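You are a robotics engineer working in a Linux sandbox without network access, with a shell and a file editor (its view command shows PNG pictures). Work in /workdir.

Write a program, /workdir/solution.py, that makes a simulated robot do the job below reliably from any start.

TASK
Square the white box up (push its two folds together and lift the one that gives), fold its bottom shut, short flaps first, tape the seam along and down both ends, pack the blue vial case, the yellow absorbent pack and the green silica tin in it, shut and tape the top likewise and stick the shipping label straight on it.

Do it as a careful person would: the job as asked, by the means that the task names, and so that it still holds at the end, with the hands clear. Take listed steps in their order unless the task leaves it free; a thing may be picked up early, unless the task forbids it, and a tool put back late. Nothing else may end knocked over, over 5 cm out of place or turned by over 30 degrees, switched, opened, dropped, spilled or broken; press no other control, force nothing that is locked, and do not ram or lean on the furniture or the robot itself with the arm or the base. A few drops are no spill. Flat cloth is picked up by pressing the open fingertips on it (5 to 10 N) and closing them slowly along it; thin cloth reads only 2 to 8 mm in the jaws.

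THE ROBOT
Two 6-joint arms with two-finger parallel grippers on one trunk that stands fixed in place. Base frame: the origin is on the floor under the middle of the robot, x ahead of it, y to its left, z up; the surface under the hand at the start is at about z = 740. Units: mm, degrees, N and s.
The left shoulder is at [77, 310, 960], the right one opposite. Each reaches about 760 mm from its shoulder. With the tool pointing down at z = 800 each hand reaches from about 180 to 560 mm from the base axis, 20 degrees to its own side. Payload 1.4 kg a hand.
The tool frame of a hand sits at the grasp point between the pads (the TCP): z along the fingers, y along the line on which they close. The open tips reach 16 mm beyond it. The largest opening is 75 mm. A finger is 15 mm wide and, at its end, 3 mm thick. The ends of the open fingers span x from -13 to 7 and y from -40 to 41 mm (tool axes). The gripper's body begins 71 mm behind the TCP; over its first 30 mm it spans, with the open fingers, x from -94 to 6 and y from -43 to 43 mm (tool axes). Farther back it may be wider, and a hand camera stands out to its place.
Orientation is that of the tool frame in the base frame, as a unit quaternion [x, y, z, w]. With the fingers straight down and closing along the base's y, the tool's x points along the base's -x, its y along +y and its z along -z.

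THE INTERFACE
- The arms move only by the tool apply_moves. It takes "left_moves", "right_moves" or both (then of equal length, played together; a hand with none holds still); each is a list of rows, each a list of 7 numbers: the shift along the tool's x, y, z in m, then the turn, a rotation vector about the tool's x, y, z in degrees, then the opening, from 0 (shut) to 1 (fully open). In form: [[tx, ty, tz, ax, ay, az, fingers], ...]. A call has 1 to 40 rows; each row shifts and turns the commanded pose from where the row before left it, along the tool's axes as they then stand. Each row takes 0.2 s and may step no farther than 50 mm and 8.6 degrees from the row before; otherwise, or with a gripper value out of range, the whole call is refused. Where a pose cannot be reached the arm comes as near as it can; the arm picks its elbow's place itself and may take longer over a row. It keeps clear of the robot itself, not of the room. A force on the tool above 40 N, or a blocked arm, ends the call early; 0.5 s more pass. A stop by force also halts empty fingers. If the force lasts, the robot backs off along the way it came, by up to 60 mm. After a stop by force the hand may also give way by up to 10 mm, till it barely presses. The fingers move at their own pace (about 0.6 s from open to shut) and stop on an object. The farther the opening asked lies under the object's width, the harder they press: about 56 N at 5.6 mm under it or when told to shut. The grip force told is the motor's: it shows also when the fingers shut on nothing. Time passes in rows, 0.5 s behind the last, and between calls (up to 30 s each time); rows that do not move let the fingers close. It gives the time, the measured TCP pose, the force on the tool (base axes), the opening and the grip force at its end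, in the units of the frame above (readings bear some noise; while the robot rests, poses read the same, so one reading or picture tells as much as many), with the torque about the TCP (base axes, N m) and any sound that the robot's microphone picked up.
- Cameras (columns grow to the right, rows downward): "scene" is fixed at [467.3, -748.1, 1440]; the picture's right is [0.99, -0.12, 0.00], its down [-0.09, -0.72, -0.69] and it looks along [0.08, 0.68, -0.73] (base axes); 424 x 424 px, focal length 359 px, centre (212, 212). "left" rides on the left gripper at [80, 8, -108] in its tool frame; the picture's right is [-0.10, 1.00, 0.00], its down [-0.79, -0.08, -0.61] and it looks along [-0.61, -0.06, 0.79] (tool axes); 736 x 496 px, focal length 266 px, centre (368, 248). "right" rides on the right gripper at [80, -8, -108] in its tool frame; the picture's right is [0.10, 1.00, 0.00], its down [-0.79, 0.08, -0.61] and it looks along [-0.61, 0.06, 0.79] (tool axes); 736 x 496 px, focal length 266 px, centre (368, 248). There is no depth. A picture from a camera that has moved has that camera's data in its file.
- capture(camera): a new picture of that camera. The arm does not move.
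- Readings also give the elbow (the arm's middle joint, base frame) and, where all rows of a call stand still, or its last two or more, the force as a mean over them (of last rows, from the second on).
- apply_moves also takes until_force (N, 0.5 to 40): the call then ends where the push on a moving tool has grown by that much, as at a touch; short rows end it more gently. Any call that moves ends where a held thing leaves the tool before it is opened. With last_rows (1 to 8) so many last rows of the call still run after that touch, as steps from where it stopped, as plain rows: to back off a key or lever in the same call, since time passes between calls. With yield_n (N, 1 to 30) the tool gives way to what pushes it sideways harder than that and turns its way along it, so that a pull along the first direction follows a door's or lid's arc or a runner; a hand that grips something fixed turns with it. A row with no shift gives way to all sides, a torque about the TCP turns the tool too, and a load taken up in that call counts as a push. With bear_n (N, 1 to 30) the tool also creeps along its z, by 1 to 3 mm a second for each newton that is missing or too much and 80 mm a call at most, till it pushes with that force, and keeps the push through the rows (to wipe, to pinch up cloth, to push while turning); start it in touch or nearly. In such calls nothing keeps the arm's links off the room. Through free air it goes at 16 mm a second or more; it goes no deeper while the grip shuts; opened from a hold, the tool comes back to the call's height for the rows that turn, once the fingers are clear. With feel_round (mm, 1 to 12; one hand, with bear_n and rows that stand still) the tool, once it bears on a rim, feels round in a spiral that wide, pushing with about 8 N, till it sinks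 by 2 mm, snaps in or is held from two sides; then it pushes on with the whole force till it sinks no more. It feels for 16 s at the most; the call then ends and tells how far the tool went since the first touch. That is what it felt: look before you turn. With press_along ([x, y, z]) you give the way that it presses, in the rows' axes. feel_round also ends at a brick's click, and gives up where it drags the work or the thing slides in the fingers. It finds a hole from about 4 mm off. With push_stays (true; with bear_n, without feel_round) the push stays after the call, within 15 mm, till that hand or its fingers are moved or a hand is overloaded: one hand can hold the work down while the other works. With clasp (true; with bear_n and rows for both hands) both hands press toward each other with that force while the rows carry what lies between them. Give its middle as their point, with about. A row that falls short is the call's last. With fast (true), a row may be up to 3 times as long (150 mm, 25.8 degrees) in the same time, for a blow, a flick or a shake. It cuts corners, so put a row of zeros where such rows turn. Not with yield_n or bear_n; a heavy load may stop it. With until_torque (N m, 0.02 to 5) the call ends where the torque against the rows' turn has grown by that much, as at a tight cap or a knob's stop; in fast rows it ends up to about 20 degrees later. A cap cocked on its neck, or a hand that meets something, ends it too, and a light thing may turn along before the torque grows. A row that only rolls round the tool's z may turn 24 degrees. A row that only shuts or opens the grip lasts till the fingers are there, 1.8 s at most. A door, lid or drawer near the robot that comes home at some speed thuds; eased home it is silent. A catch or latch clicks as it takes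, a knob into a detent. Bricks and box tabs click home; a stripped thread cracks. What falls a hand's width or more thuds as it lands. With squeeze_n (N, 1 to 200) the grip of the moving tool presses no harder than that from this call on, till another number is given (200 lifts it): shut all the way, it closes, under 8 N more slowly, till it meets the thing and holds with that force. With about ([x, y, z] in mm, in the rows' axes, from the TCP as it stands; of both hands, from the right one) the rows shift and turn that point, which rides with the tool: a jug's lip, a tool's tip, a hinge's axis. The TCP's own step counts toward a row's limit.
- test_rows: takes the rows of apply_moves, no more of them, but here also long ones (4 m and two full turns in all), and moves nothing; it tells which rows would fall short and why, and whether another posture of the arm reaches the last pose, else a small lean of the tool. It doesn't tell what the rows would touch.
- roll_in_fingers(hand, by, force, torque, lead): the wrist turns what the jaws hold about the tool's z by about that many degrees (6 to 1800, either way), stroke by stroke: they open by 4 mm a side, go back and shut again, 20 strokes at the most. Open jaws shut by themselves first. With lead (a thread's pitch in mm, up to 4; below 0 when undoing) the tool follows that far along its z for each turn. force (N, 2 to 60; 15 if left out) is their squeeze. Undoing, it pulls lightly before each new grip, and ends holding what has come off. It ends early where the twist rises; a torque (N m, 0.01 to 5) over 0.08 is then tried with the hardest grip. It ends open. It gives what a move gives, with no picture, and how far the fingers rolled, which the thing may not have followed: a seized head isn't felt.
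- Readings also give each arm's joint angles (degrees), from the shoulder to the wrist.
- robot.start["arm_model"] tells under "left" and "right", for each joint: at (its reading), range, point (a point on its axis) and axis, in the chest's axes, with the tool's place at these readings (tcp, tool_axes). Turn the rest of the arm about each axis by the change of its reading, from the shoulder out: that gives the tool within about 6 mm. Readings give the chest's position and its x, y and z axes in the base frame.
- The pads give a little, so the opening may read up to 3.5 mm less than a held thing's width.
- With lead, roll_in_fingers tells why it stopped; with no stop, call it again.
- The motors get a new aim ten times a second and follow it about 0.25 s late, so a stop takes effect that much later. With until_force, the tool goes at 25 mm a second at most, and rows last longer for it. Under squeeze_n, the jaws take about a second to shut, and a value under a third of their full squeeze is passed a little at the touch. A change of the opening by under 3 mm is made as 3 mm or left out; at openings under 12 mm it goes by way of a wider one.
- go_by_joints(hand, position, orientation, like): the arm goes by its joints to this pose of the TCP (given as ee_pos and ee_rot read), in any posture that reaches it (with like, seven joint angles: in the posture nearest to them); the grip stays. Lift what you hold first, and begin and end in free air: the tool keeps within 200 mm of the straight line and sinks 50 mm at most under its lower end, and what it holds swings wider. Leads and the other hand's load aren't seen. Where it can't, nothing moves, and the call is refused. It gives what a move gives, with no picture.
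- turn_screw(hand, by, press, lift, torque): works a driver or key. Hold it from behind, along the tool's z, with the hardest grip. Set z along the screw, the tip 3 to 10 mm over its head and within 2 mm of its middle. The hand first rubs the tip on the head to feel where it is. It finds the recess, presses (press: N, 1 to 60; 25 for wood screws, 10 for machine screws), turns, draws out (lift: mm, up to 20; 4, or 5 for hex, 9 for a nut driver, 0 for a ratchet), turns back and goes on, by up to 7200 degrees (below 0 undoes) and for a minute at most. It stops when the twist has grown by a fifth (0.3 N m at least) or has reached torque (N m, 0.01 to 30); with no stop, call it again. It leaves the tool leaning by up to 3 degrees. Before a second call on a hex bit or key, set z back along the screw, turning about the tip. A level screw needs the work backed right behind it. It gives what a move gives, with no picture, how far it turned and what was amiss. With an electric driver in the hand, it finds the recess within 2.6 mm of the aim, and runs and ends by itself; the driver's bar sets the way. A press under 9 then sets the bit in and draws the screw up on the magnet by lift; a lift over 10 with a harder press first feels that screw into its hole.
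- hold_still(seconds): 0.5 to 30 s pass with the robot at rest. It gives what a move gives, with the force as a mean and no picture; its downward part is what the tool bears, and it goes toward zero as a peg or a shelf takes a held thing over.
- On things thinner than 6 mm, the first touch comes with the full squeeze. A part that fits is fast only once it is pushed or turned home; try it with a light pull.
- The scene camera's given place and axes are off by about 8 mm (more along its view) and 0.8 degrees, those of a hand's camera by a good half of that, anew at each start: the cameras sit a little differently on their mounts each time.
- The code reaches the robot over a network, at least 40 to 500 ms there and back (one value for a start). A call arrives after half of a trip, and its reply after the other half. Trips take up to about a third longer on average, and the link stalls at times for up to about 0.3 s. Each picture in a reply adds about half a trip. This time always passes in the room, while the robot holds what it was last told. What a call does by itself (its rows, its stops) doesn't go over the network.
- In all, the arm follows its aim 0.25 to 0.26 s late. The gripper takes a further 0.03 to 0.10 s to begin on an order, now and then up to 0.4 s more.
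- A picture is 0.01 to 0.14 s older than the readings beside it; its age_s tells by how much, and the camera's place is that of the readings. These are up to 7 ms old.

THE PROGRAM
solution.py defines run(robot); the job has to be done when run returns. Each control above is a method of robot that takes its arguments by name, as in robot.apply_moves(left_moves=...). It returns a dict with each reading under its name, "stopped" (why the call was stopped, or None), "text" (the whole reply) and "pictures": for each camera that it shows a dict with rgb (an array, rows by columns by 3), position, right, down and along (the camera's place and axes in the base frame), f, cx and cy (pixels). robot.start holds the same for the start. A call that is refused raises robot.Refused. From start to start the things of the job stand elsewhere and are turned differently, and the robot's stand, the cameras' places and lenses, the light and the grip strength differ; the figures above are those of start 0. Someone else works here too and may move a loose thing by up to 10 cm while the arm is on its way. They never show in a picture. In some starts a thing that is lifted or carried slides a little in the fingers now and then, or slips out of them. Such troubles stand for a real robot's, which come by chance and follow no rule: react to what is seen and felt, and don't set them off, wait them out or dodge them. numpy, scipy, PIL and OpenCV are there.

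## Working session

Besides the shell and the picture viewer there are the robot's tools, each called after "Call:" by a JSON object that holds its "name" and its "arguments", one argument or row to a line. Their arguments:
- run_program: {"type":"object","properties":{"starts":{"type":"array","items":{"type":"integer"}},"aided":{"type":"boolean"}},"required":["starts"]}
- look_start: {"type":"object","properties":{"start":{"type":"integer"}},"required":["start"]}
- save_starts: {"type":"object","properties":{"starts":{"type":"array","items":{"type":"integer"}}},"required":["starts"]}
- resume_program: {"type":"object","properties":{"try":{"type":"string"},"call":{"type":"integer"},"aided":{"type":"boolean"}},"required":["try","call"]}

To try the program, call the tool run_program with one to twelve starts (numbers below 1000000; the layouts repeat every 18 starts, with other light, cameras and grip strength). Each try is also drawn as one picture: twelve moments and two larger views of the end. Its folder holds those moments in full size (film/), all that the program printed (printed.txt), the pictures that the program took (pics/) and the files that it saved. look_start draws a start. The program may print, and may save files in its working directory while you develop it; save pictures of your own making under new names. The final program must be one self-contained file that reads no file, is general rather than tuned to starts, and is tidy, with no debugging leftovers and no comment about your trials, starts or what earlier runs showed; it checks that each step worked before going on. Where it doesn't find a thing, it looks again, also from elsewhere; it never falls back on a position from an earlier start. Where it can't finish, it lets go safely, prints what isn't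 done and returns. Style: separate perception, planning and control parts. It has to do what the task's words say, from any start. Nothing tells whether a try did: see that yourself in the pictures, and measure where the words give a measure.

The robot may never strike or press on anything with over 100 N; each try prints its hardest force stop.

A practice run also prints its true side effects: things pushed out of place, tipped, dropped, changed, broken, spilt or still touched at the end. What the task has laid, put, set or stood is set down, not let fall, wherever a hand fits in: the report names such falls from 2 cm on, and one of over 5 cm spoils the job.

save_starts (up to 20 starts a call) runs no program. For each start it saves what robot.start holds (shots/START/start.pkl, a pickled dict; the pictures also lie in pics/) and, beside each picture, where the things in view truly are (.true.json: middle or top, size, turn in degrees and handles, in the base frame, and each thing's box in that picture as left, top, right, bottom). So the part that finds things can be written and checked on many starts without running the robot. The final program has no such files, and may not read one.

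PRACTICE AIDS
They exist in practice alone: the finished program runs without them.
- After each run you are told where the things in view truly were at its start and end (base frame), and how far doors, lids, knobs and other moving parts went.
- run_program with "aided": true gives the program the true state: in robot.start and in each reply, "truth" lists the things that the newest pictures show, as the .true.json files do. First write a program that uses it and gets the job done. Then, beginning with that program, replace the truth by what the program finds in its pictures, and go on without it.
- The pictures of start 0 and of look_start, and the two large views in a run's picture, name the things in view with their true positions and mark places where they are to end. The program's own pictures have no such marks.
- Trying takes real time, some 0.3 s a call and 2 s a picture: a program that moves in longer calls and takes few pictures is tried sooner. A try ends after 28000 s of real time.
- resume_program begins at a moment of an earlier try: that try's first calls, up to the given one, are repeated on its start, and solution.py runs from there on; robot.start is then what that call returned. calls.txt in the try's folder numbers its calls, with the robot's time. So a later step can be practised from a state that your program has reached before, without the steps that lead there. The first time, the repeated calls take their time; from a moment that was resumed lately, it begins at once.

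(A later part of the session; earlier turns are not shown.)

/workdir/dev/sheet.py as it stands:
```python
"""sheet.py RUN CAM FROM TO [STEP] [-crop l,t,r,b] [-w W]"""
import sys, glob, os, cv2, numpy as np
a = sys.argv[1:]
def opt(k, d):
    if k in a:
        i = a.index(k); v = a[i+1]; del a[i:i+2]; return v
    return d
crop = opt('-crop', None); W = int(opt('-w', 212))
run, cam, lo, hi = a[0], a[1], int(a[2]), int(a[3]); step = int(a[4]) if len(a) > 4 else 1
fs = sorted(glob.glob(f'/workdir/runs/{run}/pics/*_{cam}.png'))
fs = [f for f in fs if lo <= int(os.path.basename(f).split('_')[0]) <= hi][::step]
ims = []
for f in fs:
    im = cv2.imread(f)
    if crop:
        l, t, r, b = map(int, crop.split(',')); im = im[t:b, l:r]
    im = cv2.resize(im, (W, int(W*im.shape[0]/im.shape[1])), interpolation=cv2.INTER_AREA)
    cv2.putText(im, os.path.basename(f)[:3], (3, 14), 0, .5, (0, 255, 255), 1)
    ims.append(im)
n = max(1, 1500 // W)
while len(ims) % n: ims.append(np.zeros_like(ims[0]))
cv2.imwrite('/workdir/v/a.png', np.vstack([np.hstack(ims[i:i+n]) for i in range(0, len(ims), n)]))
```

```bash
cd /workdir && cat src/e_planning3.py
```

```text
# --- the recipes ----------------------------------------------------------------------

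X, Y = EYE[0], EYE[1]
END_WALL = HALF_LENGTH + HALF_CARD


def resting(hand, outward=0.0):
    return Aim(tool_at(hand, mirrored(hand, (outward - 10, -25, 125, 45, 10, 0))), 1.0)


REST = {hand: resting(hand) for hand in HANDS}


def touch(frame, point, R, into, force=0.0, grip=0.0, down=0.0):
    """The fingertips at a point of a frame, leading with the corner that meets the surface first."""
    x, y, _ = np.tanh(4 * into @ R)
    at = vec(9 * x - 3, 3 * y * (grip == 0), 16)
    return Aim(frame @ placing(at, vec(*point), R), grip, frame.R @ into * force - UP * down, at)


def both(aim_of):
    """An aim for each hand, from its side."""
    return {hand: aim_of(SIDE[hand]) for hand in HANDS}


def way(start, goal, bow=0.0, count=4):
    """Places from a start to a goal, on a line that may bow toward the robot or away."""
    shares = np.arange(1, count + 1) / count
    return [start.toward(goal, share).shifted(X * bow * sin(180 * share)) for share in shares]


def past(start, goal, by, turned_by):
    """A place a little beyond a goal, for a thing that trails the fingers."""
    ahead = goal.p - start.p
    return Frame(goal.p + by * ahead / (np.linalg.norm(ahead) + 3),
                 goal.R @ rot_z(turned_by * np.tanh((goal.yaw - start.yaw) / 3)))


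def lying(angle):
    """The place of the box in that of the flat box, when its short walls have come up by an angle."""
    return level(0, 75 - HALF_WIDTH * cos(angle), 90, 0)


def flattened(box):
    """The flat box, also of one that has been opened and has sprung back."""
    return box if box.name == FLAT else Thing(FLAT, box.place @ lying(90 - box.lean).inverse)


@recipe(tilt=(0, 14, 40), apart=(60, 110, 150), near=(-40, 10, 60), bow=(-60, 0, 60))
def dragging(box, goal, tilt, apart, near, bow):
    """Two fingertips press the box flat and slide it over the table."""
    def press(place, height, force=0, toward=None):
        def aim(side):
            point = vec(-near, apart * side, 11 + height)
            aim = touch(Frame(), place @ point, leaning(-25 * side, tilt, -25 * side), -UP, force)
            drag = (toward or place) @ point - place @ point
            return aim._replace(push=aim.push + drag / (np.linalg.norm(drag) + 1) * force * 0.6)
        return both(aim)

    script, flat, clear = Script(), flattened(box), 45 if box.name == FLAT else 30 + 150 * cos(box.lean)
    beyond = past(flat.place, flattened(box.at(goal)).place, 8, 2.5)
    places = [flat.place, *way(flat.place, beyond, bow)]
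    script.add("ready", box.model, **press(flat.place, clear))
    for force in (0, 5):
        script.add("take", flat.model, **press(flat.place, 0, force))
    for place, toward in zip(places, [*places[1:], beyond]):
        script.add("shift", flat.at(place).model, **press(place, 0, 5, toward))
    for height in (0, clear):
        script.add("leave", **press(beyond, height))
    return script


@recipe(left_toward=(-110, -50, -10), left_tilt=(20, 45, 70), right_toward=(10, 55, 120), right_tilt=(20, 42, 70),
        left_roll=(-100, 0, 100), right_roll=(-100, 0, 100), follow=(0, 0.5, 1), near=(-25, 0, 25),
        up=(-15, 10, 30), bow=(-60, 0, 60))
def shifting(carton, goal, left_toward, left_tilt, right_toward, right_tilt, left_roll, right_roll,
             follow, near, up, bow):
    """Two fingertips, one on each end wall, slide the box over the table."""
    lean = {SIDE["left"]: leaning(left_toward, left_tilt, left_toward + left_roll),
            SIDE["right"]: leaning(right_toward, right_tilt, right_toward + right_roll)}

    def hold(place, gap, force=0, raised=0):
        middle = (carton.place.yaw + goal.yaw) / 2
        turn = rot_z(follow * (place.yaw - middle) + (middle - 90) / 2 - place.yaw)
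        point = vec(0, near, carton.attitude.p[2] + up + raised) - X * up * sin(carton.lean) * sin(carton.tip)
        return both(lambda side: touch(place, point + X * side * (END_WALL + gap), turn @ lean[side], -side * X, force))

    script, beyond = Script(), past(carton.place, goal, 5, 2.5 * (carton.tip != 90))
    script.add("ready", carton.solid, **hold(carton.place, 28, raised=10))
    script.add("take", carton.solid, **hold(carton.place, 0))
    for place in (carton.place, *way(carton.place, beyond, bow)):
        script.add("shift", carton.at(place).solid, **hold(place, 0, 8))
    script.add("leave", **hold(beyond, 0))
    script.add("leave", carton.at(goal).solid, **hold(goal, 28, raised=10))
    return script


SLACK, UPPER_LAYER = 8.0, 10.2


@recipe(station=((450, 500, 560), (-260, -100, 100), (-25, 0, 25)),
        left_toward=(-115, -90, -50), left_tilt=(20, 28, 36), right_lean=(15, 18, 26), right_forward=(5, 14, 30))
def opening(box, height, left_toward, left_tilt, right_lean, right_forward):
    """One open finger of the right hand pushes its fold toward the other and carries it up by friction.

    It takes the walls well past square, so that they spring back to about square. The fold gives
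    only if that finger is on the upper layer alone and the left hand's on the lower one.
    """
    start = 0 if box.name == FLAT else 90 - box.lean
    floor = flattened(box).place @ Frame(Y * SLACK)

    def raised_to(angle):
        return Carton(BOX, floor @ lying(angle), tip=90, lean=90 - angle)

    def stop(force=0, down=6, back=0, raised=0):
        point = (0, 185 + back, raised + 6 * sin(left_tilt))
        return touch(floor, point, leaning(left_toward, left_tilt), -Y, force, down=down)

    def finger(angle, gap, z, push=ZERO):
        R, tip = axes((tan(right_forward), tan(right_lean), -1), (-1, 0.15, 0)), vec(6, -FULL_OPENING / 2, 16)
        point = vec(0, -35 - 150 * cos(angle) - gap, 150 * sin(angle) + z)
        return Aim(floor @ placing(tip, point, R), 1.0, floor.R @ push, tip)

    def fold(angle, force, raised=0):
        return finger(angle, 0, 3.5 + raised, vec(0, cos(angle), -sin(angle)) * force)

    script, away = Script(), SLACK + 14
    script.add("ready", box.model, left=stop(0, 0, 0, 35), right=finger(start, away, 40))
    script.add("sound", box.model, left=stop(0, 0), right=finger(start, away, min(height, 1)))
    script.add("sound", left=stop(), right=finger(start, away, min(height, 1), -4 * UP))
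    for gap, force in ((12, 0), (-6, 0), (0, 10 * (start < 15))):
        script.add("take", left=stop(force), right=finger(start, gap, height, Y * force))
    for angle, force in ((9, 12), (9, 28), (16, 22), (28, 14), (45, 9), (60, 8), (75, 8), (90, 8)):
        if angle > start:
            script.add("lift" if angle < 50 else "raise", left=stop(force * cos(angle)), right=fold(angle, force))
    script.add("clear", raised_to(90).model, left=stop(0, 0, 8, 0))
    script.add("clear", raised_to(90).model, left=stop(0, 0, 20, 40))
    script.add("rest", raised_to(135).model, left=REST["left"])
    script.add("shear", right=fold(105, 8))
    for angle, force, raised in ((120, 6, 0), (132, 5, 0), (141, 5, 0), (128, 4, 0), (112, 2, 0),
                                 (96, 0, 0), (84, 0, 12), (84, 0, 40)):
        script.add("over", right=fold(angle, force, raised))
    script.result = raised_to(85)
    return script.then(standing_up(script.result, y=np.clip(script.result.place.p[1], -100, 60)))


reopening = opening.given(height=-6).at(((450, 500, 560), (-240, -80, 110), (65, 90, 115)))


@recipe(station=((470, 510, 570), (-170, -20, 130), (65, 90, 115)),
        x=(380, 402, 470), y=(-170, -10, 130), yaw=(62, 90, 118), pitch=(7, 15, 22), last=(14, 19, 27),
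        lift=(25, 45, 70), up=(-8, 6, 25), deep=(17, 23, 34))
def standing_up(carton, x, y, yaw, pitch, last, lift, up, deep, sole=1.0):
    """Both hands pinch the short flaps that face the robot and turn that end up.

    The wrists cannot turn all the way, so the box is rested on an edge, at the height called its sole,
    and the flaps swing in a light grip for the last part.
    """
    grasp = axes((0, sin(pitch), -cos(pitch)), Y)

    def pinch(box, grip, back=0, raised=0, turn=0):
        between_hands = Frame((-up * sin(box.lean), -up * cos(box.lean), SHORT_HINGE + FLAP - deep + back),
                              rot_x(turn) @ grasp)
        return both(lambda side: Aim(box.frame.raised(raised) @ between_hands.shifted(X * side * HALF_LENGTH), grip))

    def tipped(tip):
        box = replace(carton, lean=0.0, tip=tip)
        shift = HALF_WIDTH * (1 - cos(tip)) + box.depth * sin(tip)
        return box.at(level(x, y, yaw) @ Frame(Y * shift))

    script = Script()
    script.add("ready", carton.solid, **pinch(carton, 0.6, 68, 15))
    script.add("take", carton.solid, **pinch(carton, 0.6, 55))
    script.add("take", carton.without(*SHORT_FLAPS), False, **pinch(carton, 0.6))
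    for share in np.linspace(0, 1, 7):
        box = replace(carton, lean=0.0, tip=90 + (last - 90) * share,
                      place=carton.place.toward(tipped(last).place, share))
        height = lift + (18 - lift) * share
        script.add("turn", box.at(box.place.raised(height)).solid, **pinch(box, 0, raised=height))
    script.add("rest", **pinch(tipped(last), 0, raised=sole))
    for tip in np.linspace(last, 0, 3)[1:]:
        script.add("swing", tipped(tip).solid, **pinch(tipped(tip), 0, raised=sole - 2, turn=tip - last))
    script.add("leave", tipped(0).solid, **pinch(tipped(0), 0.5, 68, turn=-last - 15))
    script.result = tipped(0)
    return script.then(folding_short(tipped(0)))


FOLDING_STATION = ((380, 425, 470), (-170, -10, 130), (62, 90, 118))
TAPING_STATION = ((460, 497, 535), (-215, -178, -140), (130, 138, 146))
TAPE_END = 54.0
# A flap that has been folded by some angle springs back to about this share of it.
KEPT = 0.42
# The way along each flap's hinge to the robot, for a short flap, or to the left, for a long one.
TOWARD = (-1, 1, 1, -1)


def bending(carton, hand, flap, angle, along, pitch, deep, flipped, outward=0.0):
    """A hand pinches a flap and turns it about its hinge. Pushed instead, the light box would slide or shear."""
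    toward = TOWARD[flap]
    pointing = vec(-toward * sin(pitch), 0, -cos(pitch))
    grasp = Frame((toward * along, 0, FLAP - deep), axes(pointing, (1 - 2 * flipped) * toward * np.cross(pointing, Y)))
    script, start, end = Script(), carton.flaps[flap], KEPT * angle

    def add(name, angle, grip, back=0, **other):
        box = carton.folded(angle, flap)
        script.add(name, box.model if back else box.without(flap), False,
                   **{hand: Aim((box.hinge(flap, angle) @ grasp).backed(back), grip)}, **other)

    add("ready", start, 0.6, 70, **{OTHER[hand]: resting(OTHER[hand], outward)})
    add("take", start, 0.6)
    for step in (*np.linspace(start, angle, 5), (angle + end) / 2, end):
        add("bend", step, 0.0)
    add("bend", end, 0.5)
    add("leave", end, 0.5, 70)
    script.result = carton.expected(end, flap)
    return script


bending_short = recipe(FOLDING_STATION, angle=(36, 42, 50), along=(-45, -10, 25), pitch=(22, 40, 55), deep=(16, 20, 26),
                       flipped=[False])(bending)
bending_long = recipe(angle=(72, 82, 84), along=(78, 88, 92), pitch=(30, 55, 75), deep=(16, 20, 28),
                      outward=(0, 25, 50), flipped=[False, True])(bending)
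splaying = recipe(FOLDING_STATION, angle=[-18], along=(0, 60, 92), pitch=(0, 30, 70), deep=(16, 20, 28),
                  outward=(0, 25, 50), flipped=[False, True])(bending)


def on_flap(carton, flap, R, along, angle, force=0, out=HALF_CARD, radius=57):
    """A fingertip on the outside of a flap, with the tool's axes given in those of the box."""
    hinge = replace(carton, lean=0.0).hinge(flap, angle)
    return touch(hinge, (TOWARD[flap] * along, out, radius), hinge.R.T @ carton.frame.R @ R, -Y, force)


@recipe(station=FOLDING_STATION, forward=(2, 8, 16), near=(-25, -8, 20))
def folding_short(carton, forward, near):
    """Each short flap, already bent, is pushed deep into the box, so that it springs back to about level."""
    def add(name, hands, angle, tilt=32, **how):
        script.add(name, carton.without(*SHORT_FLAPS), **{hand: on_flap(
            carton, HANDS.index(hand), axes((-SIDE[hand] * tan(tilt), -tan(forward), -1), SIDE[hand] * X),
            near, angle, **how) for hand in hands})

    script = Script()
    add("ready", HANDS, 0, out=28, radius=105)
    add("fold", HANDS, 0, out=15)
    for angle, force in ((20, 0), (45, 3), (70, 4), (100, 4), (130, 4)):
        add("fold", HANDS, angle, force=force)
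    for hand, (angle, tilt) in product(HANDS, ((145, 20), (160, 8), (170, 7), (160, 8), (145, 20), (130, 35))):
        add("fold", [hand], angle, tilt, force=2)
    for angle, radius in ((100, 57), (60, 57), (30, 110)):
        add("leave", HANDS, angle, radius=radius)
    script.result = carton.expected(85, *SHORT_FLAPS)
    return script


@recipe(right_along=(-40, -15, 40), right_slant=(-0.1, 0.3, 0.9), right_tilt=(15, 30, 50),
        left_along=(-10, 15, 50), left_slant=(0, 0.15, 0.6), left_tilt=(35, 52, 68))
def folding_long(carton, right_along, right_slant, right_tilt, left_along, left_slant, left_tilt):
    """Both long flaps, already bent, are pushed level. The fingertips leave outward, so as not to clasp them."""
    right, left = (right_slant, -sin(right_tilt), -cos(right_tilt)), (-sin(left_tilt), left_slant, -cos(left_tilt))

    def add(name, angle, **how):
        script.add(name, carton.folded(max(angle, 35), *LONG_FLAPS).without(*SHORT_FLAPS),
                   right=on_flap(carton, 2, axes(right, Y), right_along, angle, **how),
                   left=on_flap(carton, 3, axes(left, Y), left_along, angle, **how))

    script = Script()
    add("ready", 15, out=20, radius=105)
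    for angle, force in ((15, 0), (35, 0), (55, 3), (75, 4), (90, 6), (97, 7)):
        add("fold", angle, force=force)
    for angle, force, radius in ((88, 3, 50), (65, 0, 46), (40, 0, 46), (15, 0, 55)):
        add("leave", angle, force=force, radius=radius)
    add("leave", 15, out=20, radius=105)
    script.result = carton.expected(46, *LONG_FLAPS)
    return script


@recipe(station=TAPING_STATION, hold_along=(50, 68, 85), hold_tilt=(22, 32, 38), brace_along=(-30, 45, 62),
        brace_toward=(100, 130, 150), brace_tilt=(35, 62, 76), brace_grip=(0.6, 0.8, 1), flip=[0, 180])
def taping(carton, gun, grasp, hold_along, hold_tilt, brace_along, brace_toward, brace_tilt, brace_grip, flip,
           clearance=10):
    """The left hand holds the flaps shut, then steadies the box; the right one rolls the tape on.

    A box that stands on its open flaps is steadied lightly, as it sways under a load.
    """
    script, top, box = Script(), carton.top, replace(carton, flaps=SHUT).solid
    wall = END_WALL + ROLLER_RADIUS

    def roll(name, along, height, lean, push=ZERO, **left):
        R = axes(Y, (-sin(lean), 0, -cos(lean)))
        place = top @ placing(ROLLER, vec(along, 0, height), R)
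        aim = Aim(place @ grasp, 0.0, top.R @ push, grasp.inverse @ ROLLER)
        script.add(name, box, carried=gun.at(place).model, right=aim, **left)

    def hold(height, force=0, back=0):
        R = axes((-sin(hold_tilt), 0, -cos(hold_tilt)), X)
        return touch(top, (hold_along + back, 0, height), R, -UP, force, 1.0)

    def brace(height, force=0):
        across = -66 + brace_grip * FULL_OPENING / 2 * abs(cos(brace_toward))
        return touch(top, (brace_along, across, height), leaning(brace_toward, brace_tilt, brace_toward + flip),
                     -UP, force, brace_grip)

    # The arm is so soft at the roller that it is led clear past each corner before it presses the other way.
    on_top, pause = ROLLER_RADIUS, -25
    roll("ready", -wall - 40, -25, -2, left=hold(95, back=20))
    for height, force in ((45, 0), (0, 12), (0, 26)):
        script.add("hold", box, left=hold(height, force))
    for gap, height, force in ((15, -TAPE_END, 0), (0, -TAPE_END, 0), (0, -TAPE_END, 5), (0, -14, 5)):
        roll("wall", -wall - gap, height, -10, X * force)
    roll("corner", -wall, on_top + clearance, -3, 3 * X)
    roll("corner", 8 - END_WALL, on_top + clearance, -3)
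    roll("start", 8 - END_WALL, on_top, -3, -6 * UP)
    roll("start", pause, on_top, 0, -6 * UP)
    for name, aim in (("let go", hold(0)), ("let go", hold(35)), ("swap", brace(35)),
                      ("brace", brace(0)), ("brace", brace(0, 12))):
        roll(name, pause, on_top, 0, -6 * UP, left=aim)
    for along, lean, force in ((40, 20, 6), (80, 35, 6), (END_WALL - 6, 50, 5), (END_WALL + 6, 55, 2)):
        roll("finish", along, on_top, lean, -force * UP)
    for height in (on_top, -4 - clearance):
        roll("down", wall + clearance, height, 60)
    for height in (-4 - clearance, 6 - TAPE_END):
        roll("down", wall, height, 60, -5 * X, left=brace(0, 28 if carton.bottom_shut else 17))
    roll("cut", wall, -TAPE_END, 30, -4 * X)
    roll("leave", wall + clearance + 10, -TAPE_END, 30)
    roll("leave", wall + clearance + 10, 45, 30, left=brace(0))
    script.add("leave", box, left=brace(35))
    return script


@recipe(station=((385, 440, 490), (-170, -10, 130), (62, 90, 118)),
        x=(365, 480, 540), y=(-170, -10, 130), yaw=(65, 90, 115), cant=(8, 12, 15), roll=(12, 25, 42), up=(30, 42, 48))
def laying_down(carton, x, y, yaw, cant, roll, up):
    """The open fingertips clasp the end walls and turn the open end from below toward the robot."""
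    fin = vec(0, -cos(roll), -sin(roll))

    def clasp(box, gap, force=0):
        return both(lambda side: touch(box.frame, (side * (END_WALL + gap), -up, 0),
                                       axes(-side * X * cos(cant) - fin * sin(cant), -fin), -side * X, force, 1.0))

    script, lying = Script(), replace(carton, place=level(x, y, yaw), tip=90.0)
    script.add("ready", carton.solid, **clasp(carton, 25))
    for force in (0, 15):
        script.add("take", carton.solid, **clasp(carton, 0, force))
    for share in np.linspace(0, 1, 7):
        box = replace(carton, place=carton.place.toward(lying.place, share).raised(14), tip=180 - 90 * share)
        script.add("turn", box.solid, **clasp(box, 0, 15))
    for gap, force in ((0, 15), (0, 0), (25, 0)):
        script.add("leave", lying.solid, **clasp(lying, gap, force))
    script.result = lying
    return script.then(standing_up(lying, x=420, y=y))


def grasp_of(point, tilt, flipped=False, turn=0.0):
    """The tool in a thing's frame, pointing down and along its x."""
    return Frame(ZERO, rot_z(turn)) @ Frame(point, axes((sin(tilt), 0, -cos(tilt)), X if flipped else -X))


# The gun can be worked only with this grasp, which is out of reach unless it lies near and at an angle.
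WORKING_GRASP = grasp_of((-85.5, HANDLE[1], 21), 15, flipped=True)


def carrying_grasp(tilt, flipped=False):
    return grasp_of((-99.5, HANDLE[1], 21), tilt, flipped)


def add_taking(script, thing, hand, grasp, lift, beside=None):
    tool, opening, beside = thing.place @ grasp, thing.holding.opening, beside and padded(beside, 6)
    script.add("ready", beside, False, **{hand: Aim(tool.backed(75), opening), OTHER[hand]: REST[OTHER[hand]]})
    script.add("near", beside, False, **{hand: Aim(tool.backed(45), opening)})
    script.add("take", beside, False, **{hand: Aim(tool, opening)})
    script.add("take", thing.model, **{hand: Aim(tool, opening)})
    script.add("lift", beside, False, **{hand: Aim(tool.raised(lift), 0.0)})
    script.grasp = grasp


def moving(thing, hand, grasp, goal, lift, beside=None):
    script = Script()
    add_taking(script, thing, hand, grasp, lift, beside)
    for place in way(thing.place.raised(lift), goal.raised(lift), count=8):
        script.add("carry", beside, False, thing.at(place).model, **{hand: Aim(place @ grasp, 0.0)})
    for back in (0, 75):
        script.add("leave", beside, False, **{hand: Aim((goal @ grasp).backed(back), thing.holding.opening)})
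    script.result = thing.at(goal)
    return script


def item_grasp(item, tilt, ahead, flipped, end, spin):
    if item.name == TIN:
        return grasp_of((0, 0, item.size[2] - 12), tilt, flipped, spin - item.place.yaw if item.is_round else end)
    return grasp_of((ahead, 0, item.size[2] - 10), tilt, flipped, end)


@recipe(tilt=(0, 15, 55), spin=(-100, 0, 100), turn=(-90, 0, 90), lift=(12, 20, 120),
        end=[0, 180], flipped=[False, True])
def setting_aside(item, hand, spot, tilt, spin, turn, lift, end, flipped):
    """An oblong item is best laid pointing ahead, as it is then easy to grip for packing."""
    grasp = item_grasp(item, tilt, 0, flipped, end, spin)
    yaw = item.place.yaw if item.is_round else 180 * round(item.place.yaw / 180)
    return moving(item, hand, grasp, level(*spot[:2], yaw + turn), lift)


@recipe(toward=(-70, 0, 70), tilt=(10, 25, 38), roll=(-100, 0, 100), heading=(-70, 0, 70), distance=(60, 100, 130))
def drawing_in(item, hand, toward, tilt, roll, heading, distance):
    """A fingertip on top of an item that cannot be gripped where it lies slides it toward the arm."""
    x, y, _ = item.place.p - arm_base(hand)
    script, outward = Script(), bearing(y, x)
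    R, drag = leaning(outward + toward, tilt, outward + toward + roll), rot_z(outward + heading) @ -X

    def add(name, share, height, force=0, pull=0, **other):
        script.result = item.at(item.place.shifted(drag * distance * share))
        aim = touch(Frame(), script.result.place.p - 8 * drag + UP * (item.size[2] + height), R, -UP, force)
        script.add(name, script.result.model, **{hand: aim._replace(push=aim.push + drag * pull)}, **other)

    add("ready", 0, 45, **{OTHER[hand]: REST[OTHER[hand]]})
    for share, height, force, pull in ((0, 0, 0, 0), (0, 0, 6, 0), (0.3, 0, 6, 3), (0.65, 0, 6, 3), (1, 0, 6, 3),
                                       (1, 0, 0, 0), (1, 45, 0, 0)):
        add("draw", share, height, force, pull)
    return script


@recipe(toward=(-50, 0, 50), tilt=(10, 30, 70), heading=(-60, 0, 60), distance=(50, 120, 160))
def hauling_gun(gun, toward, tilt, heading, distance):
    """The fingertips pinch the boss on the hub of a gun whose handle is out of reach, and slide it toward the arm."""
    x, y, _ = gun.place.p - arm_base("right")
    script, outward = Script(), bearing(y, x)
    R, drag = leaning(outward + toward, tilt, outward + toward), rot_z(outward + heading) @ -X

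    def add(name, share, height, force, grip, **other):
        script.result = gun.at(gun.place.shifted(drag * distance * share))
        aim = touch(Frame(), script.result.place @ HUB + UP * height, R, -UP, force, 0.7)
        script.add(name, script.result.model, right=aim._replace(grip=grip), **other)

    add("ready", 0, 45, 0, 0.7, left=REST["left"])
    for force in (0, 4):
        add("take", 0, 0, force, 0.7)
    for share in (0, 0.3, 0.65, 1):
        add("haul", share, 0, -2, 0.0)
    for height in (0, 0, 0, 45):
        add("leave", 1, height, 0, 0.7)
    return script


@recipe(x=(400, 520, 640), y=(-560, -420, -250), yaw=(30, 62, 100), lift=(15, 25, 60), tilt=(-30, 20, 55),
        flipped=[False, True])
def parking_gun(gun, x, y, yaw, lift, tilt, flipped):
    """The gun is laid down at an angle at which the working grasp is within reach."""
    script = moving(gun, "right", carrying_grasp(tilt, flipped), level(x, y, yaw), lift)
    script.update({"next " + name: run for name, run in taking_gun(script.result).items()})
    return script


@recipe(station=((400, 480, 560), (-170, -40, 130), (85, 120, 150)), lift=(20, 40, 60), tilt=(5, 20, 50))
def returning_gun(carton, gun, home, lift, tilt):
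    return moving(gun, "right", carrying_grasp(tilt), home, lift, carton.solid)


@recipe()
def taking_gun(gun):
    script = Script()
    add_taking(script, gun, "right", WORKING_GRASP, 60)
    return script


FLOOR = HALF_CARD - SHORT_HINGE


# Where each item lies across the box; the tin lies on the case. All keep to the middle of its
# length, where the short flaps can swing down past them.
STOWAGE = {CASE: -38, PACK: 38, TIN: -38}


@recipe(station=((360, 420, 480), (-170, 0, 150), (55, 90, 125)),
        tilt=(0, 10, 30), ahead=(-10, 5, 20), along=(-7, 0, 7), cant=(13, 15, 17), spin=(-100, 0, 100),
        end=[0, 180], flipped=[False, True])
def packing(carton, item, hand, base, tilt, ahead, along, cant, spin, end, flipped):
    """An item goes in lengthwise, canted so that the body of the hand stays in the middle of the box."""
    script, width, across = Script(), item.size[1], STOWAGE[item.name]
    grasp = item_grasp(item, tilt, ahead, flipped, end, spin)
    add_taking(script, item, hand, grasp, 60, carton.solid)
    heading = spin - item.place.yaw if item.is_round else end
    R = rot_x(np.sign(across) * cant) @ rot_z(90 + 90 * SIDE[hand] - heading)

    def add(name, height, share, play):
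        place = Frame((along, across * share, FLOOR + base + width / 2 * sin(cant) + height), R)
        script.add(name, carton.model, share == 1,
                   **{hand: Aim(carton.frame @ place @ grasp, (width + play) / FULL_OPENING)})

    clear = LONG_HINGE + FLAP + 14 - FLOOR - base
    add("above", clear, 0, 0)
    for height, share in ((95 - base, 0.45), (50 - base, 1), (0, 1)):
        add("lower", height, share, 0)
    for height, share in ((30, 1), (105 - base, 0.45), (clear, 0)):
        add("leave", height, share, 9)
    return script


@recipe(spin=(-50, 0, 50), nod=(-18, 0, 18), pan=(-24, 0, 24), height=(285, 305, 335), hand=list(HANDS))
def peering(carton, spin, nod, pan, height, hand):
    """A hand's camera looks down into the open box."""
    script, R = Script(), rot_z(spin + 90 - 90 * SIDE[hand]) @ rot_x(nod) @ rot_y(pan) @ DOWN
    tool = Frame(carton.frame @ (UP * height), R) @ camera_mount(hand).inverse
    script.add("ready", carton.solid, False, **{**REST, hand: Aim(tool, 1.0)})
    return script


PINCHING_TIP = vec(-3, 0, 16)


def pitched(grasp, pitch):
    """A grasp of the label, turned down about the fingertips."""
    return placing(PINCHING_TIP, grasp @ PINCHING_TIP, rot_y(pitch) @ grasp.R)


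@recipe(swing=(-45, 0, 45), aside=(-15, 0, 15), pitch=(0, 14, 40), flipped=[False, True])
def peeling(feeder, swing, aside, pitch, flipped):
    """The left hand pinches by its faces the end of the label that stands out, and lifts it off the feeder."""
    script, label, opening = Script(), feeder.place @ Frame(LABEL_PLACE), HOLDING[LABEL].opening
    pinch = vec(LABEL_PINCH - LABEL_SIZE[0] / 2 - 8 * abs(sin(swing)), aside, 0)
    script.grasp = placing(PINCHING_TIP, pinch, rot_z(swing) @ axes(X, Y * (1 - 2 * flipped)))
    tool = label @ pitched(script.grasp, pitch)
    script.add("ready", feeder.model, False, left=Aim(tool.backed(45), opening), right=REST["right"])
    script.add("take", FEEDER_BODY.at(feeder.place), left=Aim(tool, opening))
    for along, height in ((0, 8), (4, 25), (14, 50), (14, 100)):
        script.add("peel", left=Aim(tool.shifted(label.R @ vec(along, 0, height)), 0.0))
    return script


@recipe(station=((420, 490, 560), (-230, -130, 40), (85, 128, 160)), pitch=(20, 23, 34),
        press_toward=(-10, 45, 110), press_tilt=(10, 22, 36), press_roll=(-100, 0, 100), half=[-1, 1])
def labelling(carton, grasp, pitch, press_toward, press_tilt, press_roll, half):
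    """The label's hanging end is set on first. The right hand holds it while the left lets go.

    It is then dabbed down all over; rubbing would drag the box along.
    """
    script, box, length = Script(), carton.solid, LABEL_SIZE[0]
    label = carton.top @ Frame((0, half * 30, 0), rot_z(180))

    def lay(height, grip=0.0, back=0):
        nearer = length - np.sqrt(length ** 2 - min(height, 60) ** 2)
        return Aim(label @ pitched(grasp, pitch).shifted((nearer - back, 0, height + grip * FULL_OPENING / 2)), grip)

    def press(height, force=0, along=22, across=0):
        R = label.R.T @ leaning(press_toward, press_tilt, press_toward + press_roll)
        return touch(label, (along, across, height), R, -UP, force)

    script.add("ready", box, left=lay(105), right=Aim(press(100).tool.backed(60), 0.0))
    for height in (65, 45, 25, 12, 4):
        script.add("lay", box, left=lay(height))
    for height, force in ((30, 0), (0, 0), (0, 8)):
        script.add("press", box, right=press(height, force))
    for height, back in ((4, 0), (4, 0), (4, 35), (40, 70)):
        script.add("let go", box, left=lay(height, 0.2, back))
    script.add("let go", box, right=press(16))
    script.add("away", box, left=REST["left"])
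    for along, across in product(np.linspace(-50, 50, 7), (-27, 0, 27)):
        for height, force in ((16, 0), (0, 7), (0, 7), (16, 0), (16, 0)):
            script.add("dab", box, right=press(height, force, along, across))
    script.add("dab", box, right=press(60))
    return script
```

```bash
cd /workdir && python dev/sheet.py 133_start89 left 280 416 1 -w 300
```

```text
(no output)
```

View /workdir/v/a.png

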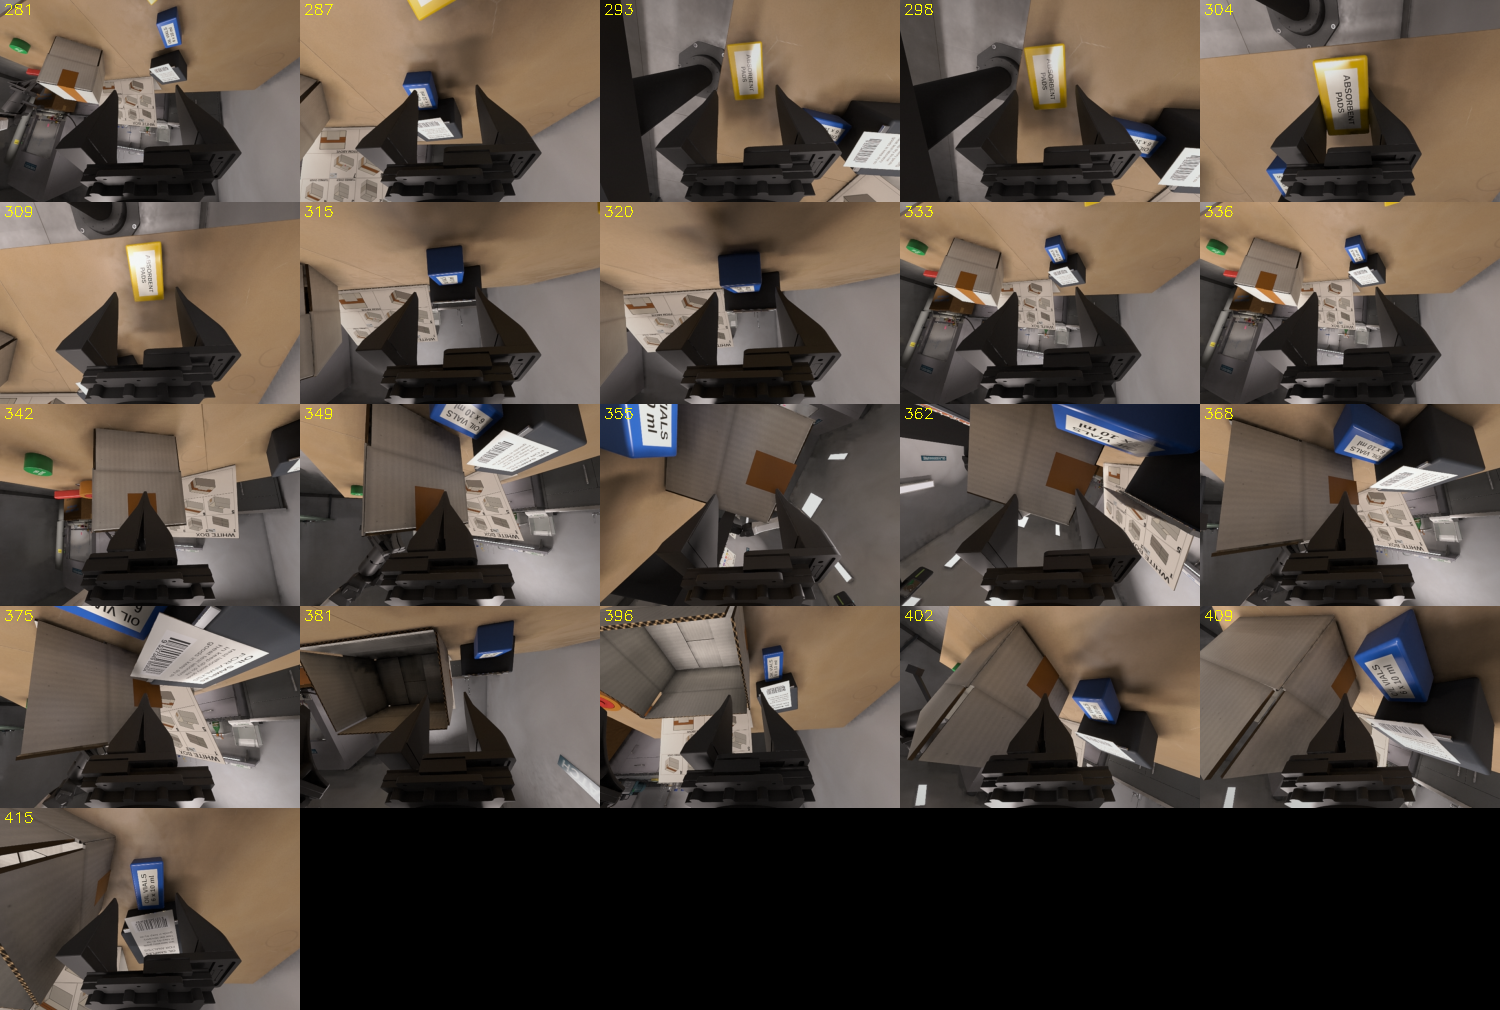

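```bash
cd /workdir && cp solution.py v/solution_133.py && python dev/mk.py && cat dev/mk.py && cat src/f_control.py
```

```text
"""mk.py [FIRST [LAST]] [-s run/tag] [-x extra.py] [-raw] [-final]"""
import sys,glob,base64,zlib,pickle,re
A=sys.argv[1:]; src=''.join(open(f).read() for f in sorted(glob.glob('/workdir/src/[a-y]_*.py')))
def opt(k):
    if k in A: i=A.index(k); v=A[i+1]; del A[i:i+2]; return v
st,ex=opt('-s'),opt('-x'); N=[int(a) for a in A if a.isdigit()]
if '-final' not in A:
    S=None
    if st:
        r,tag=st.split('/'); d=glob.glob(f'/workdir/runs/{r}*')[0]
        if tag[0]=='l':
            exec(open('/workdir/dev/lib.py').read()); o=loads(open(f'{d}/look{int(tag[1:]):03d}.pkl','rb').read(),Proxy.__new__(Proxy)); b=dumps((o['n'],o['job']))
        else: b=open(f'{d}/cp_{tag}.pkl','rb').read()
        S=base64.b64encode(zlib.compress(b)).decode()
        print(d.split('/')[-1],re.findall(rf'== {tag} call \d+',open(glob.glob(d+'/log.txt')[0] if glob.glob(d+'/log.txt') else d+'/printed.txt').read()))
    src+=open('/workdir/dev/harness.py').read()+f'STATE={S!r}\nFIRST={N[0] if N else 0}\nLAST={N[1] if len(N)>1 else 99}\nRAW={"-raw" in A}\nEXTRA={(open(ex).read() if ex else None)!r}\n'
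open('/workdir/solution.py','w').write(src); compile(src,'solution.py','exec')


# ======================================================================================
# Control
# ======================================================================================

# What a hand carries: the thing as it lay, and the tool's frame in that of the thing.
Load = namedtuple("Load", "thing grasp")


class Arms:
    """Moves both arms by true poses of their tools, allowing for their soft, offset joints."""

    def __init__(self, robot):
        self.robot, self.reply = robot, robot.start
        self.offsets = {hand: np.zeros(6) for hand in HANDS}
        self.load, self.heard = dict.fromkeys(HANDS), ""
        self.aim = {hand: Aim(self.tool(hand), 1.0) for hand in HANDS}
        self.told = {hand: tool_at(hand, self.readings(hand)) for hand in HANDS}

    # --- readings ---

    def readings(self, hand):
        j, side = self.reply[hand + "_joint angles"], -SIDE[hand]
        return vec(side * j[0], j[1], j[3], j[4], side * (j[5] - 90), side * j[6])

    def joints(self, hand):
        return self.readings(hand) + self.offsets[hand]

    def tool(self, hand):
        return tool_at(hand, self.joints(hand))

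    def width(self, hand):
        return self.reply[hand + "_grip_width"]

    def miss(self, hand):
        """Where the working point of a hand is, seen from its aim."""
        aim = self.aim[hand]
        return self.tool(hand) @ aim.at - aim.tool @ aim.at

    def lag(self, hand):
        return np.linalg.norm(self.miss(hand))

    def borne(self):
        """The upward force on both hands together, as the motors tell it."""
        return sum(self.reply[hand + "_force"][2] for hand in HANDS)

    def pushing(self, hand, at=FINGERTIP):
        """The force that the hand exerts, judged by how far its joints give."""
        give = np.radians(joints_at(hand, self.told[hand]) - self.readings(hand))
        trust = 1 / vec(1.2, 1.2, 1.2, 0.1, 0.1, 0.08)
        levers = jacobian(hand, self.joints(hand), self.tool(hand) @ at).T
        return np.linalg.lstsq(levers * trust[:, None], JOINT_STIFFNESS * give * trust, rcond=None)[0]

    def shape(self, hand, q=None, grip=None):
        q = self.joints(hand) if q is None else q
        shape = arm_shape(hand, q, self.width(hand) / FULL_OPENING if grip is None else grip)
        if self.load[hand]:
            thing, grasp = self.load[hand]
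            shape = balls(shape, carried(tool_at(hand, q) @ grasp.inverse, bulk(thing.form)))
        return shape

    def shape_and_shadow(self, hand, q, grip):
        """The arm's shape, with a ball on the floor under the middle of what it carries."""
        shape = self.shape(hand, q, grip)
        if self.load[hand]:
            shape = balls(shape, ((tool_at(hand, q) @ self.load[hand].grasp.inverse).p * vec(1, 1, 0), 15))
        return shape

    def recalibrate(self, offsets):
        self.offsets = offsets
        for hand in HANDS:
            q = joints_at(hand, self.told[hand]) + offsets[hand]
            self.aim[hand] = Aim(tool_at(hand, q), self.aim[hand].grip)

    def anchor(self, *hands):
        """Makes the robot's own idea of the commanded pose the same as the one kept here, as the two drift apart."""
        for hand in hands:
            told = self.told[hand]
            with suppress(Trouble):
                self._call(self.robot.go_by_joints, hand=hand, position=told.p.tolist(),
                           orientation=Rotation.from_matrix(told.R).as_quat().tolist(),
                           like=list(self.reply[hand + "_joint angles"]))

    def relax(self, *hands):
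        """Makes the hands aim for where they are, or for just short of it if that is at the end of their reach."""
        for hand in hands:
            told = eased(eased(self.joints(hand)) - self.offsets[hand])
            self.aim[hand] = Aim(tool_at(hand, told + self.offsets[hand]), self.aim[hand].grip)
            self.told[hand] = tool_at(hand, told)
        self.anchor(*hands)

    # --- moves ---

    def move(self, step=30.0, turn=6.0, squeeze=None, **ways):
        """Leads each named hand straight through its aims, in step with the other one."""
        ways = {hand: [as_aim(aim) for aim in (way if isinstance(way, list) else [way])]
                for hand, way in ways.items()}
        tracks = {hand: [self.aim[hand]] for hand in ways}
        for k in range(max(map(len, ways.values()))):
            legs = {hand: (tracks[hand][-1], way[min(k, len(way) - 1)]) for hand, way in ways.items()}
            count = max(rows_needed(a, b, step, turn) for a, b in legs.values())
            for hand, (a, b) in legs.items():
                tracks[hand] += [between(a, b, (i + 1) / count) for i in range(count)]
        self._play({hand: track[1:] for hand, track in tracks.items()}, {"squeeze_n": squeeze} if squeeze else {})

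    def follow(self, poses, step=6.0, turn=3.0, squeeze=None):
        """Goes through the poses of a script."""
        ways = {hand: [self.aim[hand]] for hand in HANDS if any(hand in pose.aims for pose in poses)}
        for pose, (hand, way) in product(poses, ways.items()):
            way.append(pose.aims.get(hand, way[-1]))
        self.move(step, turn, squeeze, **{hand: way[1:] for hand, way in ways.items()})

    def grip(self, squeeze=200, **grips):
        self.move(squeeze=squeeze, **{hand: [self.aim[hand]._replace(grip=grip)] * 2
                                      for hand, grip in grips.items()})

    def withdraw(self, hand):
        """Lets go of whatever is in the fingers, and draws the hand back as far as its joints allow."""
        self.grip(**{hand: min(self.width(hand) + 14, FULL_OPENING) / FULL_OPENING})
        tool = self.aim[hand].tool
        for away in (tool.backed(80), tool.backed(40).raised(40), tool.raised(50), tool.backed(30)):
            if joint_margin(joints_at(hand, away)) > 3:
                self.move(8, **{hand: away})
                return

    def travel(self, blocks, **goals):
        """Takes each named hand to its aim through free air."""
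        goals = {hand: as_aim(goal) for hand, goal in goals.items()}
        goals = {hand: between(self.aim[hand], goal, 1.0) for hand, goal in goals.items()}
        routes = self._routes(blocks, goals)
        for stage in [routes] if self._fit_together(routes, goals) else [[r] for r in routes]:
            count = max(len(way) for _, way in stage)
            self.move(step=45, turn=7.5, **{
                hand: [Aim(tool_at(hand, way[min(k, len(way) - 1)]), goals[hand].grip)
                       for k in range(count)] for hand, way in stage})

    def _routes(self, blocks, goals):
        """The ways of the hands, in an order in which they can be gone one after the other."""
        failure = None
        for order in (list(goals), list(goals)[::-1])[:len(goals)]:
            at, routes = {hand: joints_at(hand, self.aim[hand].tool) for hand in HANDS}, []
            try:
                for hand in order:
                    goal, other = joints_at(hand, goals[hand].tool), OTHER[hand]
                    if joint_margin(goal) < 0:
                        raise Trouble(f"the {hand} hand cannot reach its goal")
                    shape_at = partial(self.shape_and_shadow, hand, grip=goals[hand].grip)
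                    route = Route(hand, self.offsets[hand], shape_at, blocks,
                                  guarded(other, at[other], self.shape(other, at[other])), at[hand], goal)
                    if route.ends[1][1] < -3:
                        raise Trouble(f"the {hand} hand has no room at its goal")
                    way = route.find()
                    routes.append((hand, np.vstack([joint_line(a, b, 6) for a, b in zip(way, way[1:])])))
                    at[hand] = goal
                return routes
            except Trouble as trouble:
                failure = trouble
        raise failure

    def _fit_together(self, routes, goals):
        if len(routes) < 2:
            return True
        apart = []
        for k in range(max(len(way) for _, way in routes)):
            at = {hand: way[min(k, len(way) - 1)] for hand, way in routes}
            shapes = [guarded(hand, q, self.shape(hand, q, goals[hand].grip)) for hand, q in at.items()]
            apart.append(gap_between(*shapes))
        return min(apart) >= min(2 * TRAVEL_GAP, apart[0], apart[-1])

    def _command(self, hand, aim):
        """The pose to tell the robot for an aim."""
        burden = 0.0
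        if self.load[hand]:
            thing, grasp = self.load[hand]
            burden = jacobian(hand, joints_at(hand, aim.tool), (aim.tool @ grasp.inverse).p)[2] * thing.holding.weight
        q = told_joints(hand, aim, self.offsets[hand], burden)
        if joint_margin(q) < 0:
            raise Trouble(f"the {hand} hand cannot reach {aim.tool.p.round()}")
        return tool_at(hand, q)

    def _play(self, tracks, options):
        commands = {hand: [self.told[hand]] + [self._command(hand, aim) for aim in track]
                    for hand, track in tracks.items()}
        count, self.heard = len(next(iter(tracks.values()))), ""
        for first in range(0, count, 40):
            part = range(first, min(first + 40, count))
            rows = {hand + "_moves": [row(*commands[hand][k:k + 2], tracks[hand][k].grip) for k in part]
                    for hand in tracks}
            self._call(self.robot.apply_moves, **rows, **options)
            for hand in tracks:
                self.aim[hand], self.told[hand] = tracks[hand][part[-1]], commands[hand][part[-1] + 1]
            self.heard += str(self.reply.get("heard") or "")
            stopped = self.reply["stopped"]
            if stopped or "out of reach" in self.reply["text"]:
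                self.relax(*tracks)
                raise Trouble(f"a move was stopped: {stopped}" if stopped else "an arm fell short of its aim")

    def _call(self, control, **arguments):
        try:
            self.reply = control(**arguments)
        except self.robot.Refused as refusal:
            raise Trouble(f"the robot refused a move: {refusal}") from refusal


def as_aim(goal):
    return goal if isinstance(goal, Aim) else Aim(goal)


def rows_needed(a, b, step, turn):
    distance, angle = a.tool.apart(b.tool)
    return int(max(1, np.ceil(max(distance / step, angle / turn, np.linalg.norm(b.push - a.push) / 3))))


def between(a, b, share):
    return Aim(a.tool.toward(b.tool, share), a.grip if b.grip is None else b.grip,
               a.push + (b.push - a.push) * share, a.at + (b.at - a.at) * share)


def row(before, after, grip):
    change = before.inverse @ after
    return [*(change.p / 1000).tolist(), *turn_of(change.R).tolist(), float(grip)]
```

Call:
{"name": "run_program", "arguments": {
  "starts": [89],
  "aided": true
}}

```text
start 89: the program ran to its end; ended at 1319 s after 687 calls; force stops 0; side effects: none; picture: runs/134_start89/film.png
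truly, at the start (base frame, mm): white box middle [447.0, -57.0, 742.0], turned -103.0 degrees; blue vial case middle [435.0, 223.0, 759.0], turned -177.0 degrees; white box inside top [404.0, -47.0, 818.0], turned -103.0 degrees; yellow absorbent pack middle [318.0, 228.0, 755.0], turned -69.0 degrees; green silica tin middle [348.0, -351.0, 758.0], turned -92.0 degrees; shipping label middle [570.0, 182.0, 815.0], turned -77.0 degrees; white box back bottom flap middle [328.0, -183.0, 751.0], turned to 0.0 degrees (shut 90.0, open 0.0); white box back wall middle [414.0, -203.0, 751.0], turned to 178.0 degrees (shut 90.0, open 0.0); white box right bottom flap middle [324.0, -219.0, 744.0], turned to -0.0 degrees (shut 90.0, open 0.0); white box right wall middle [407.0, -237.0, 744.0], turned to 2.0 degrees (shut 90.0, open 0.0); white box front bottom flap middle [361.0, -37.0, 742.0], turned to 0.0 degrees (shut 90.0, open 0.0); white box back top flap middle [501.0, -222.0, 751.0], turned to 0.0 degrees (shut 90.0, open 0.0); white box right top flap middle [490.0, -256.0, 744.0], turned to -0.0 degrees (shut 90.0, open 0.0); white box left bottom flap middle [372.0, -4.0, 748.0], turned to 0.0 degrees (shut 90.0, open 0.0); white box left wall middle [455.0, -22.0, 748.0], turned to 2.0 degrees (shut 90.0, open 0.0); white box front top flap middle [534.0, -76.0, 742.0], turned to 0.0 degrees (shut 90.0, open 0.0)
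truly, at the end (base frame, mm): white box middle [550.0, -113.0, 792.0], turned -41.0 degrees; shipping label middle [479.0, -195.0, 845.0], turned -131.0 degrees; white box back top flap middle [475.0, -201.0, 843.0], turned to 90.3 degrees (shut 90.0, open 0.0); white box left top flap middle [444.0, -123.0, 839.0], turned to 90.0 degrees (shut 90.0, open 0.0); white box back wall middle [450.0, -230.0, 792.0], turned to 90.6 degrees (shut 90.0, open 0.0); white box left wall middle [415.0, -98.0, 792.0], turned to 89.4 degrees (shut 90.0, open 0.0); white box front top flap middle [525.0, -142.0, 843.0], turned to 90.3 degrees (shut 90.0, open 0.0); white box right top flap middle [555.0, -220.0, 839.0], turned to 90.0 degrees (shut 90.0, open 0.0); white box right wall middle [584.0, -245.0, 792.0], turned to 89.4 degrees (shut 90.0, open 0.0); label feeder middle [596.0, 188.0, 777.0], turned -77.0 degrees; red tape gun middle [553.0, -431.0, 769.0], turned 5.0 degrees
truly, parts that move: white box back bottom flap turns from 90 (shut) to 0 (open) degrees: 0 at the start, -1.5 to 90.3 on the way, 90 at the end; white box back wall turns from 90 (shut) to 0 (open) degrees: 178 at the start, 75.8 to 178 on the way, 90.6 at the end; white box right bottom flap turns from 90 (shut) to 0 (open) degrees: -0 at the start, -0 to 133.8 on the way, 89.7 at the end; white box right wall turns from 90 (shut) to 0 (open) degrees: 2 at the start, 2 to 104.2 on the way, 89.4 at the end; white box front bottom flap turns from 90 (shut) to 0 (open) degrees: 0 at the start, -1.5 to 90.3 on the way, 90 at the end; white box back top flap turns from 90 (shut) to 0 (open) degrees: 0 at the start, 0 to 90.3 on the way, 90.3 at the end; white box right top flap turns from 90 (shut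) to 0 (open) degrees: -0 at the start, -0.3 to 133.7 on the way, 90 at the end; white box left bottom flap turns from 90 (shut) to 0 (open) degrees: 0 at the start, -0.9 to 151.5 on the way, 89.7 at the end
[687] END cpu 181
```

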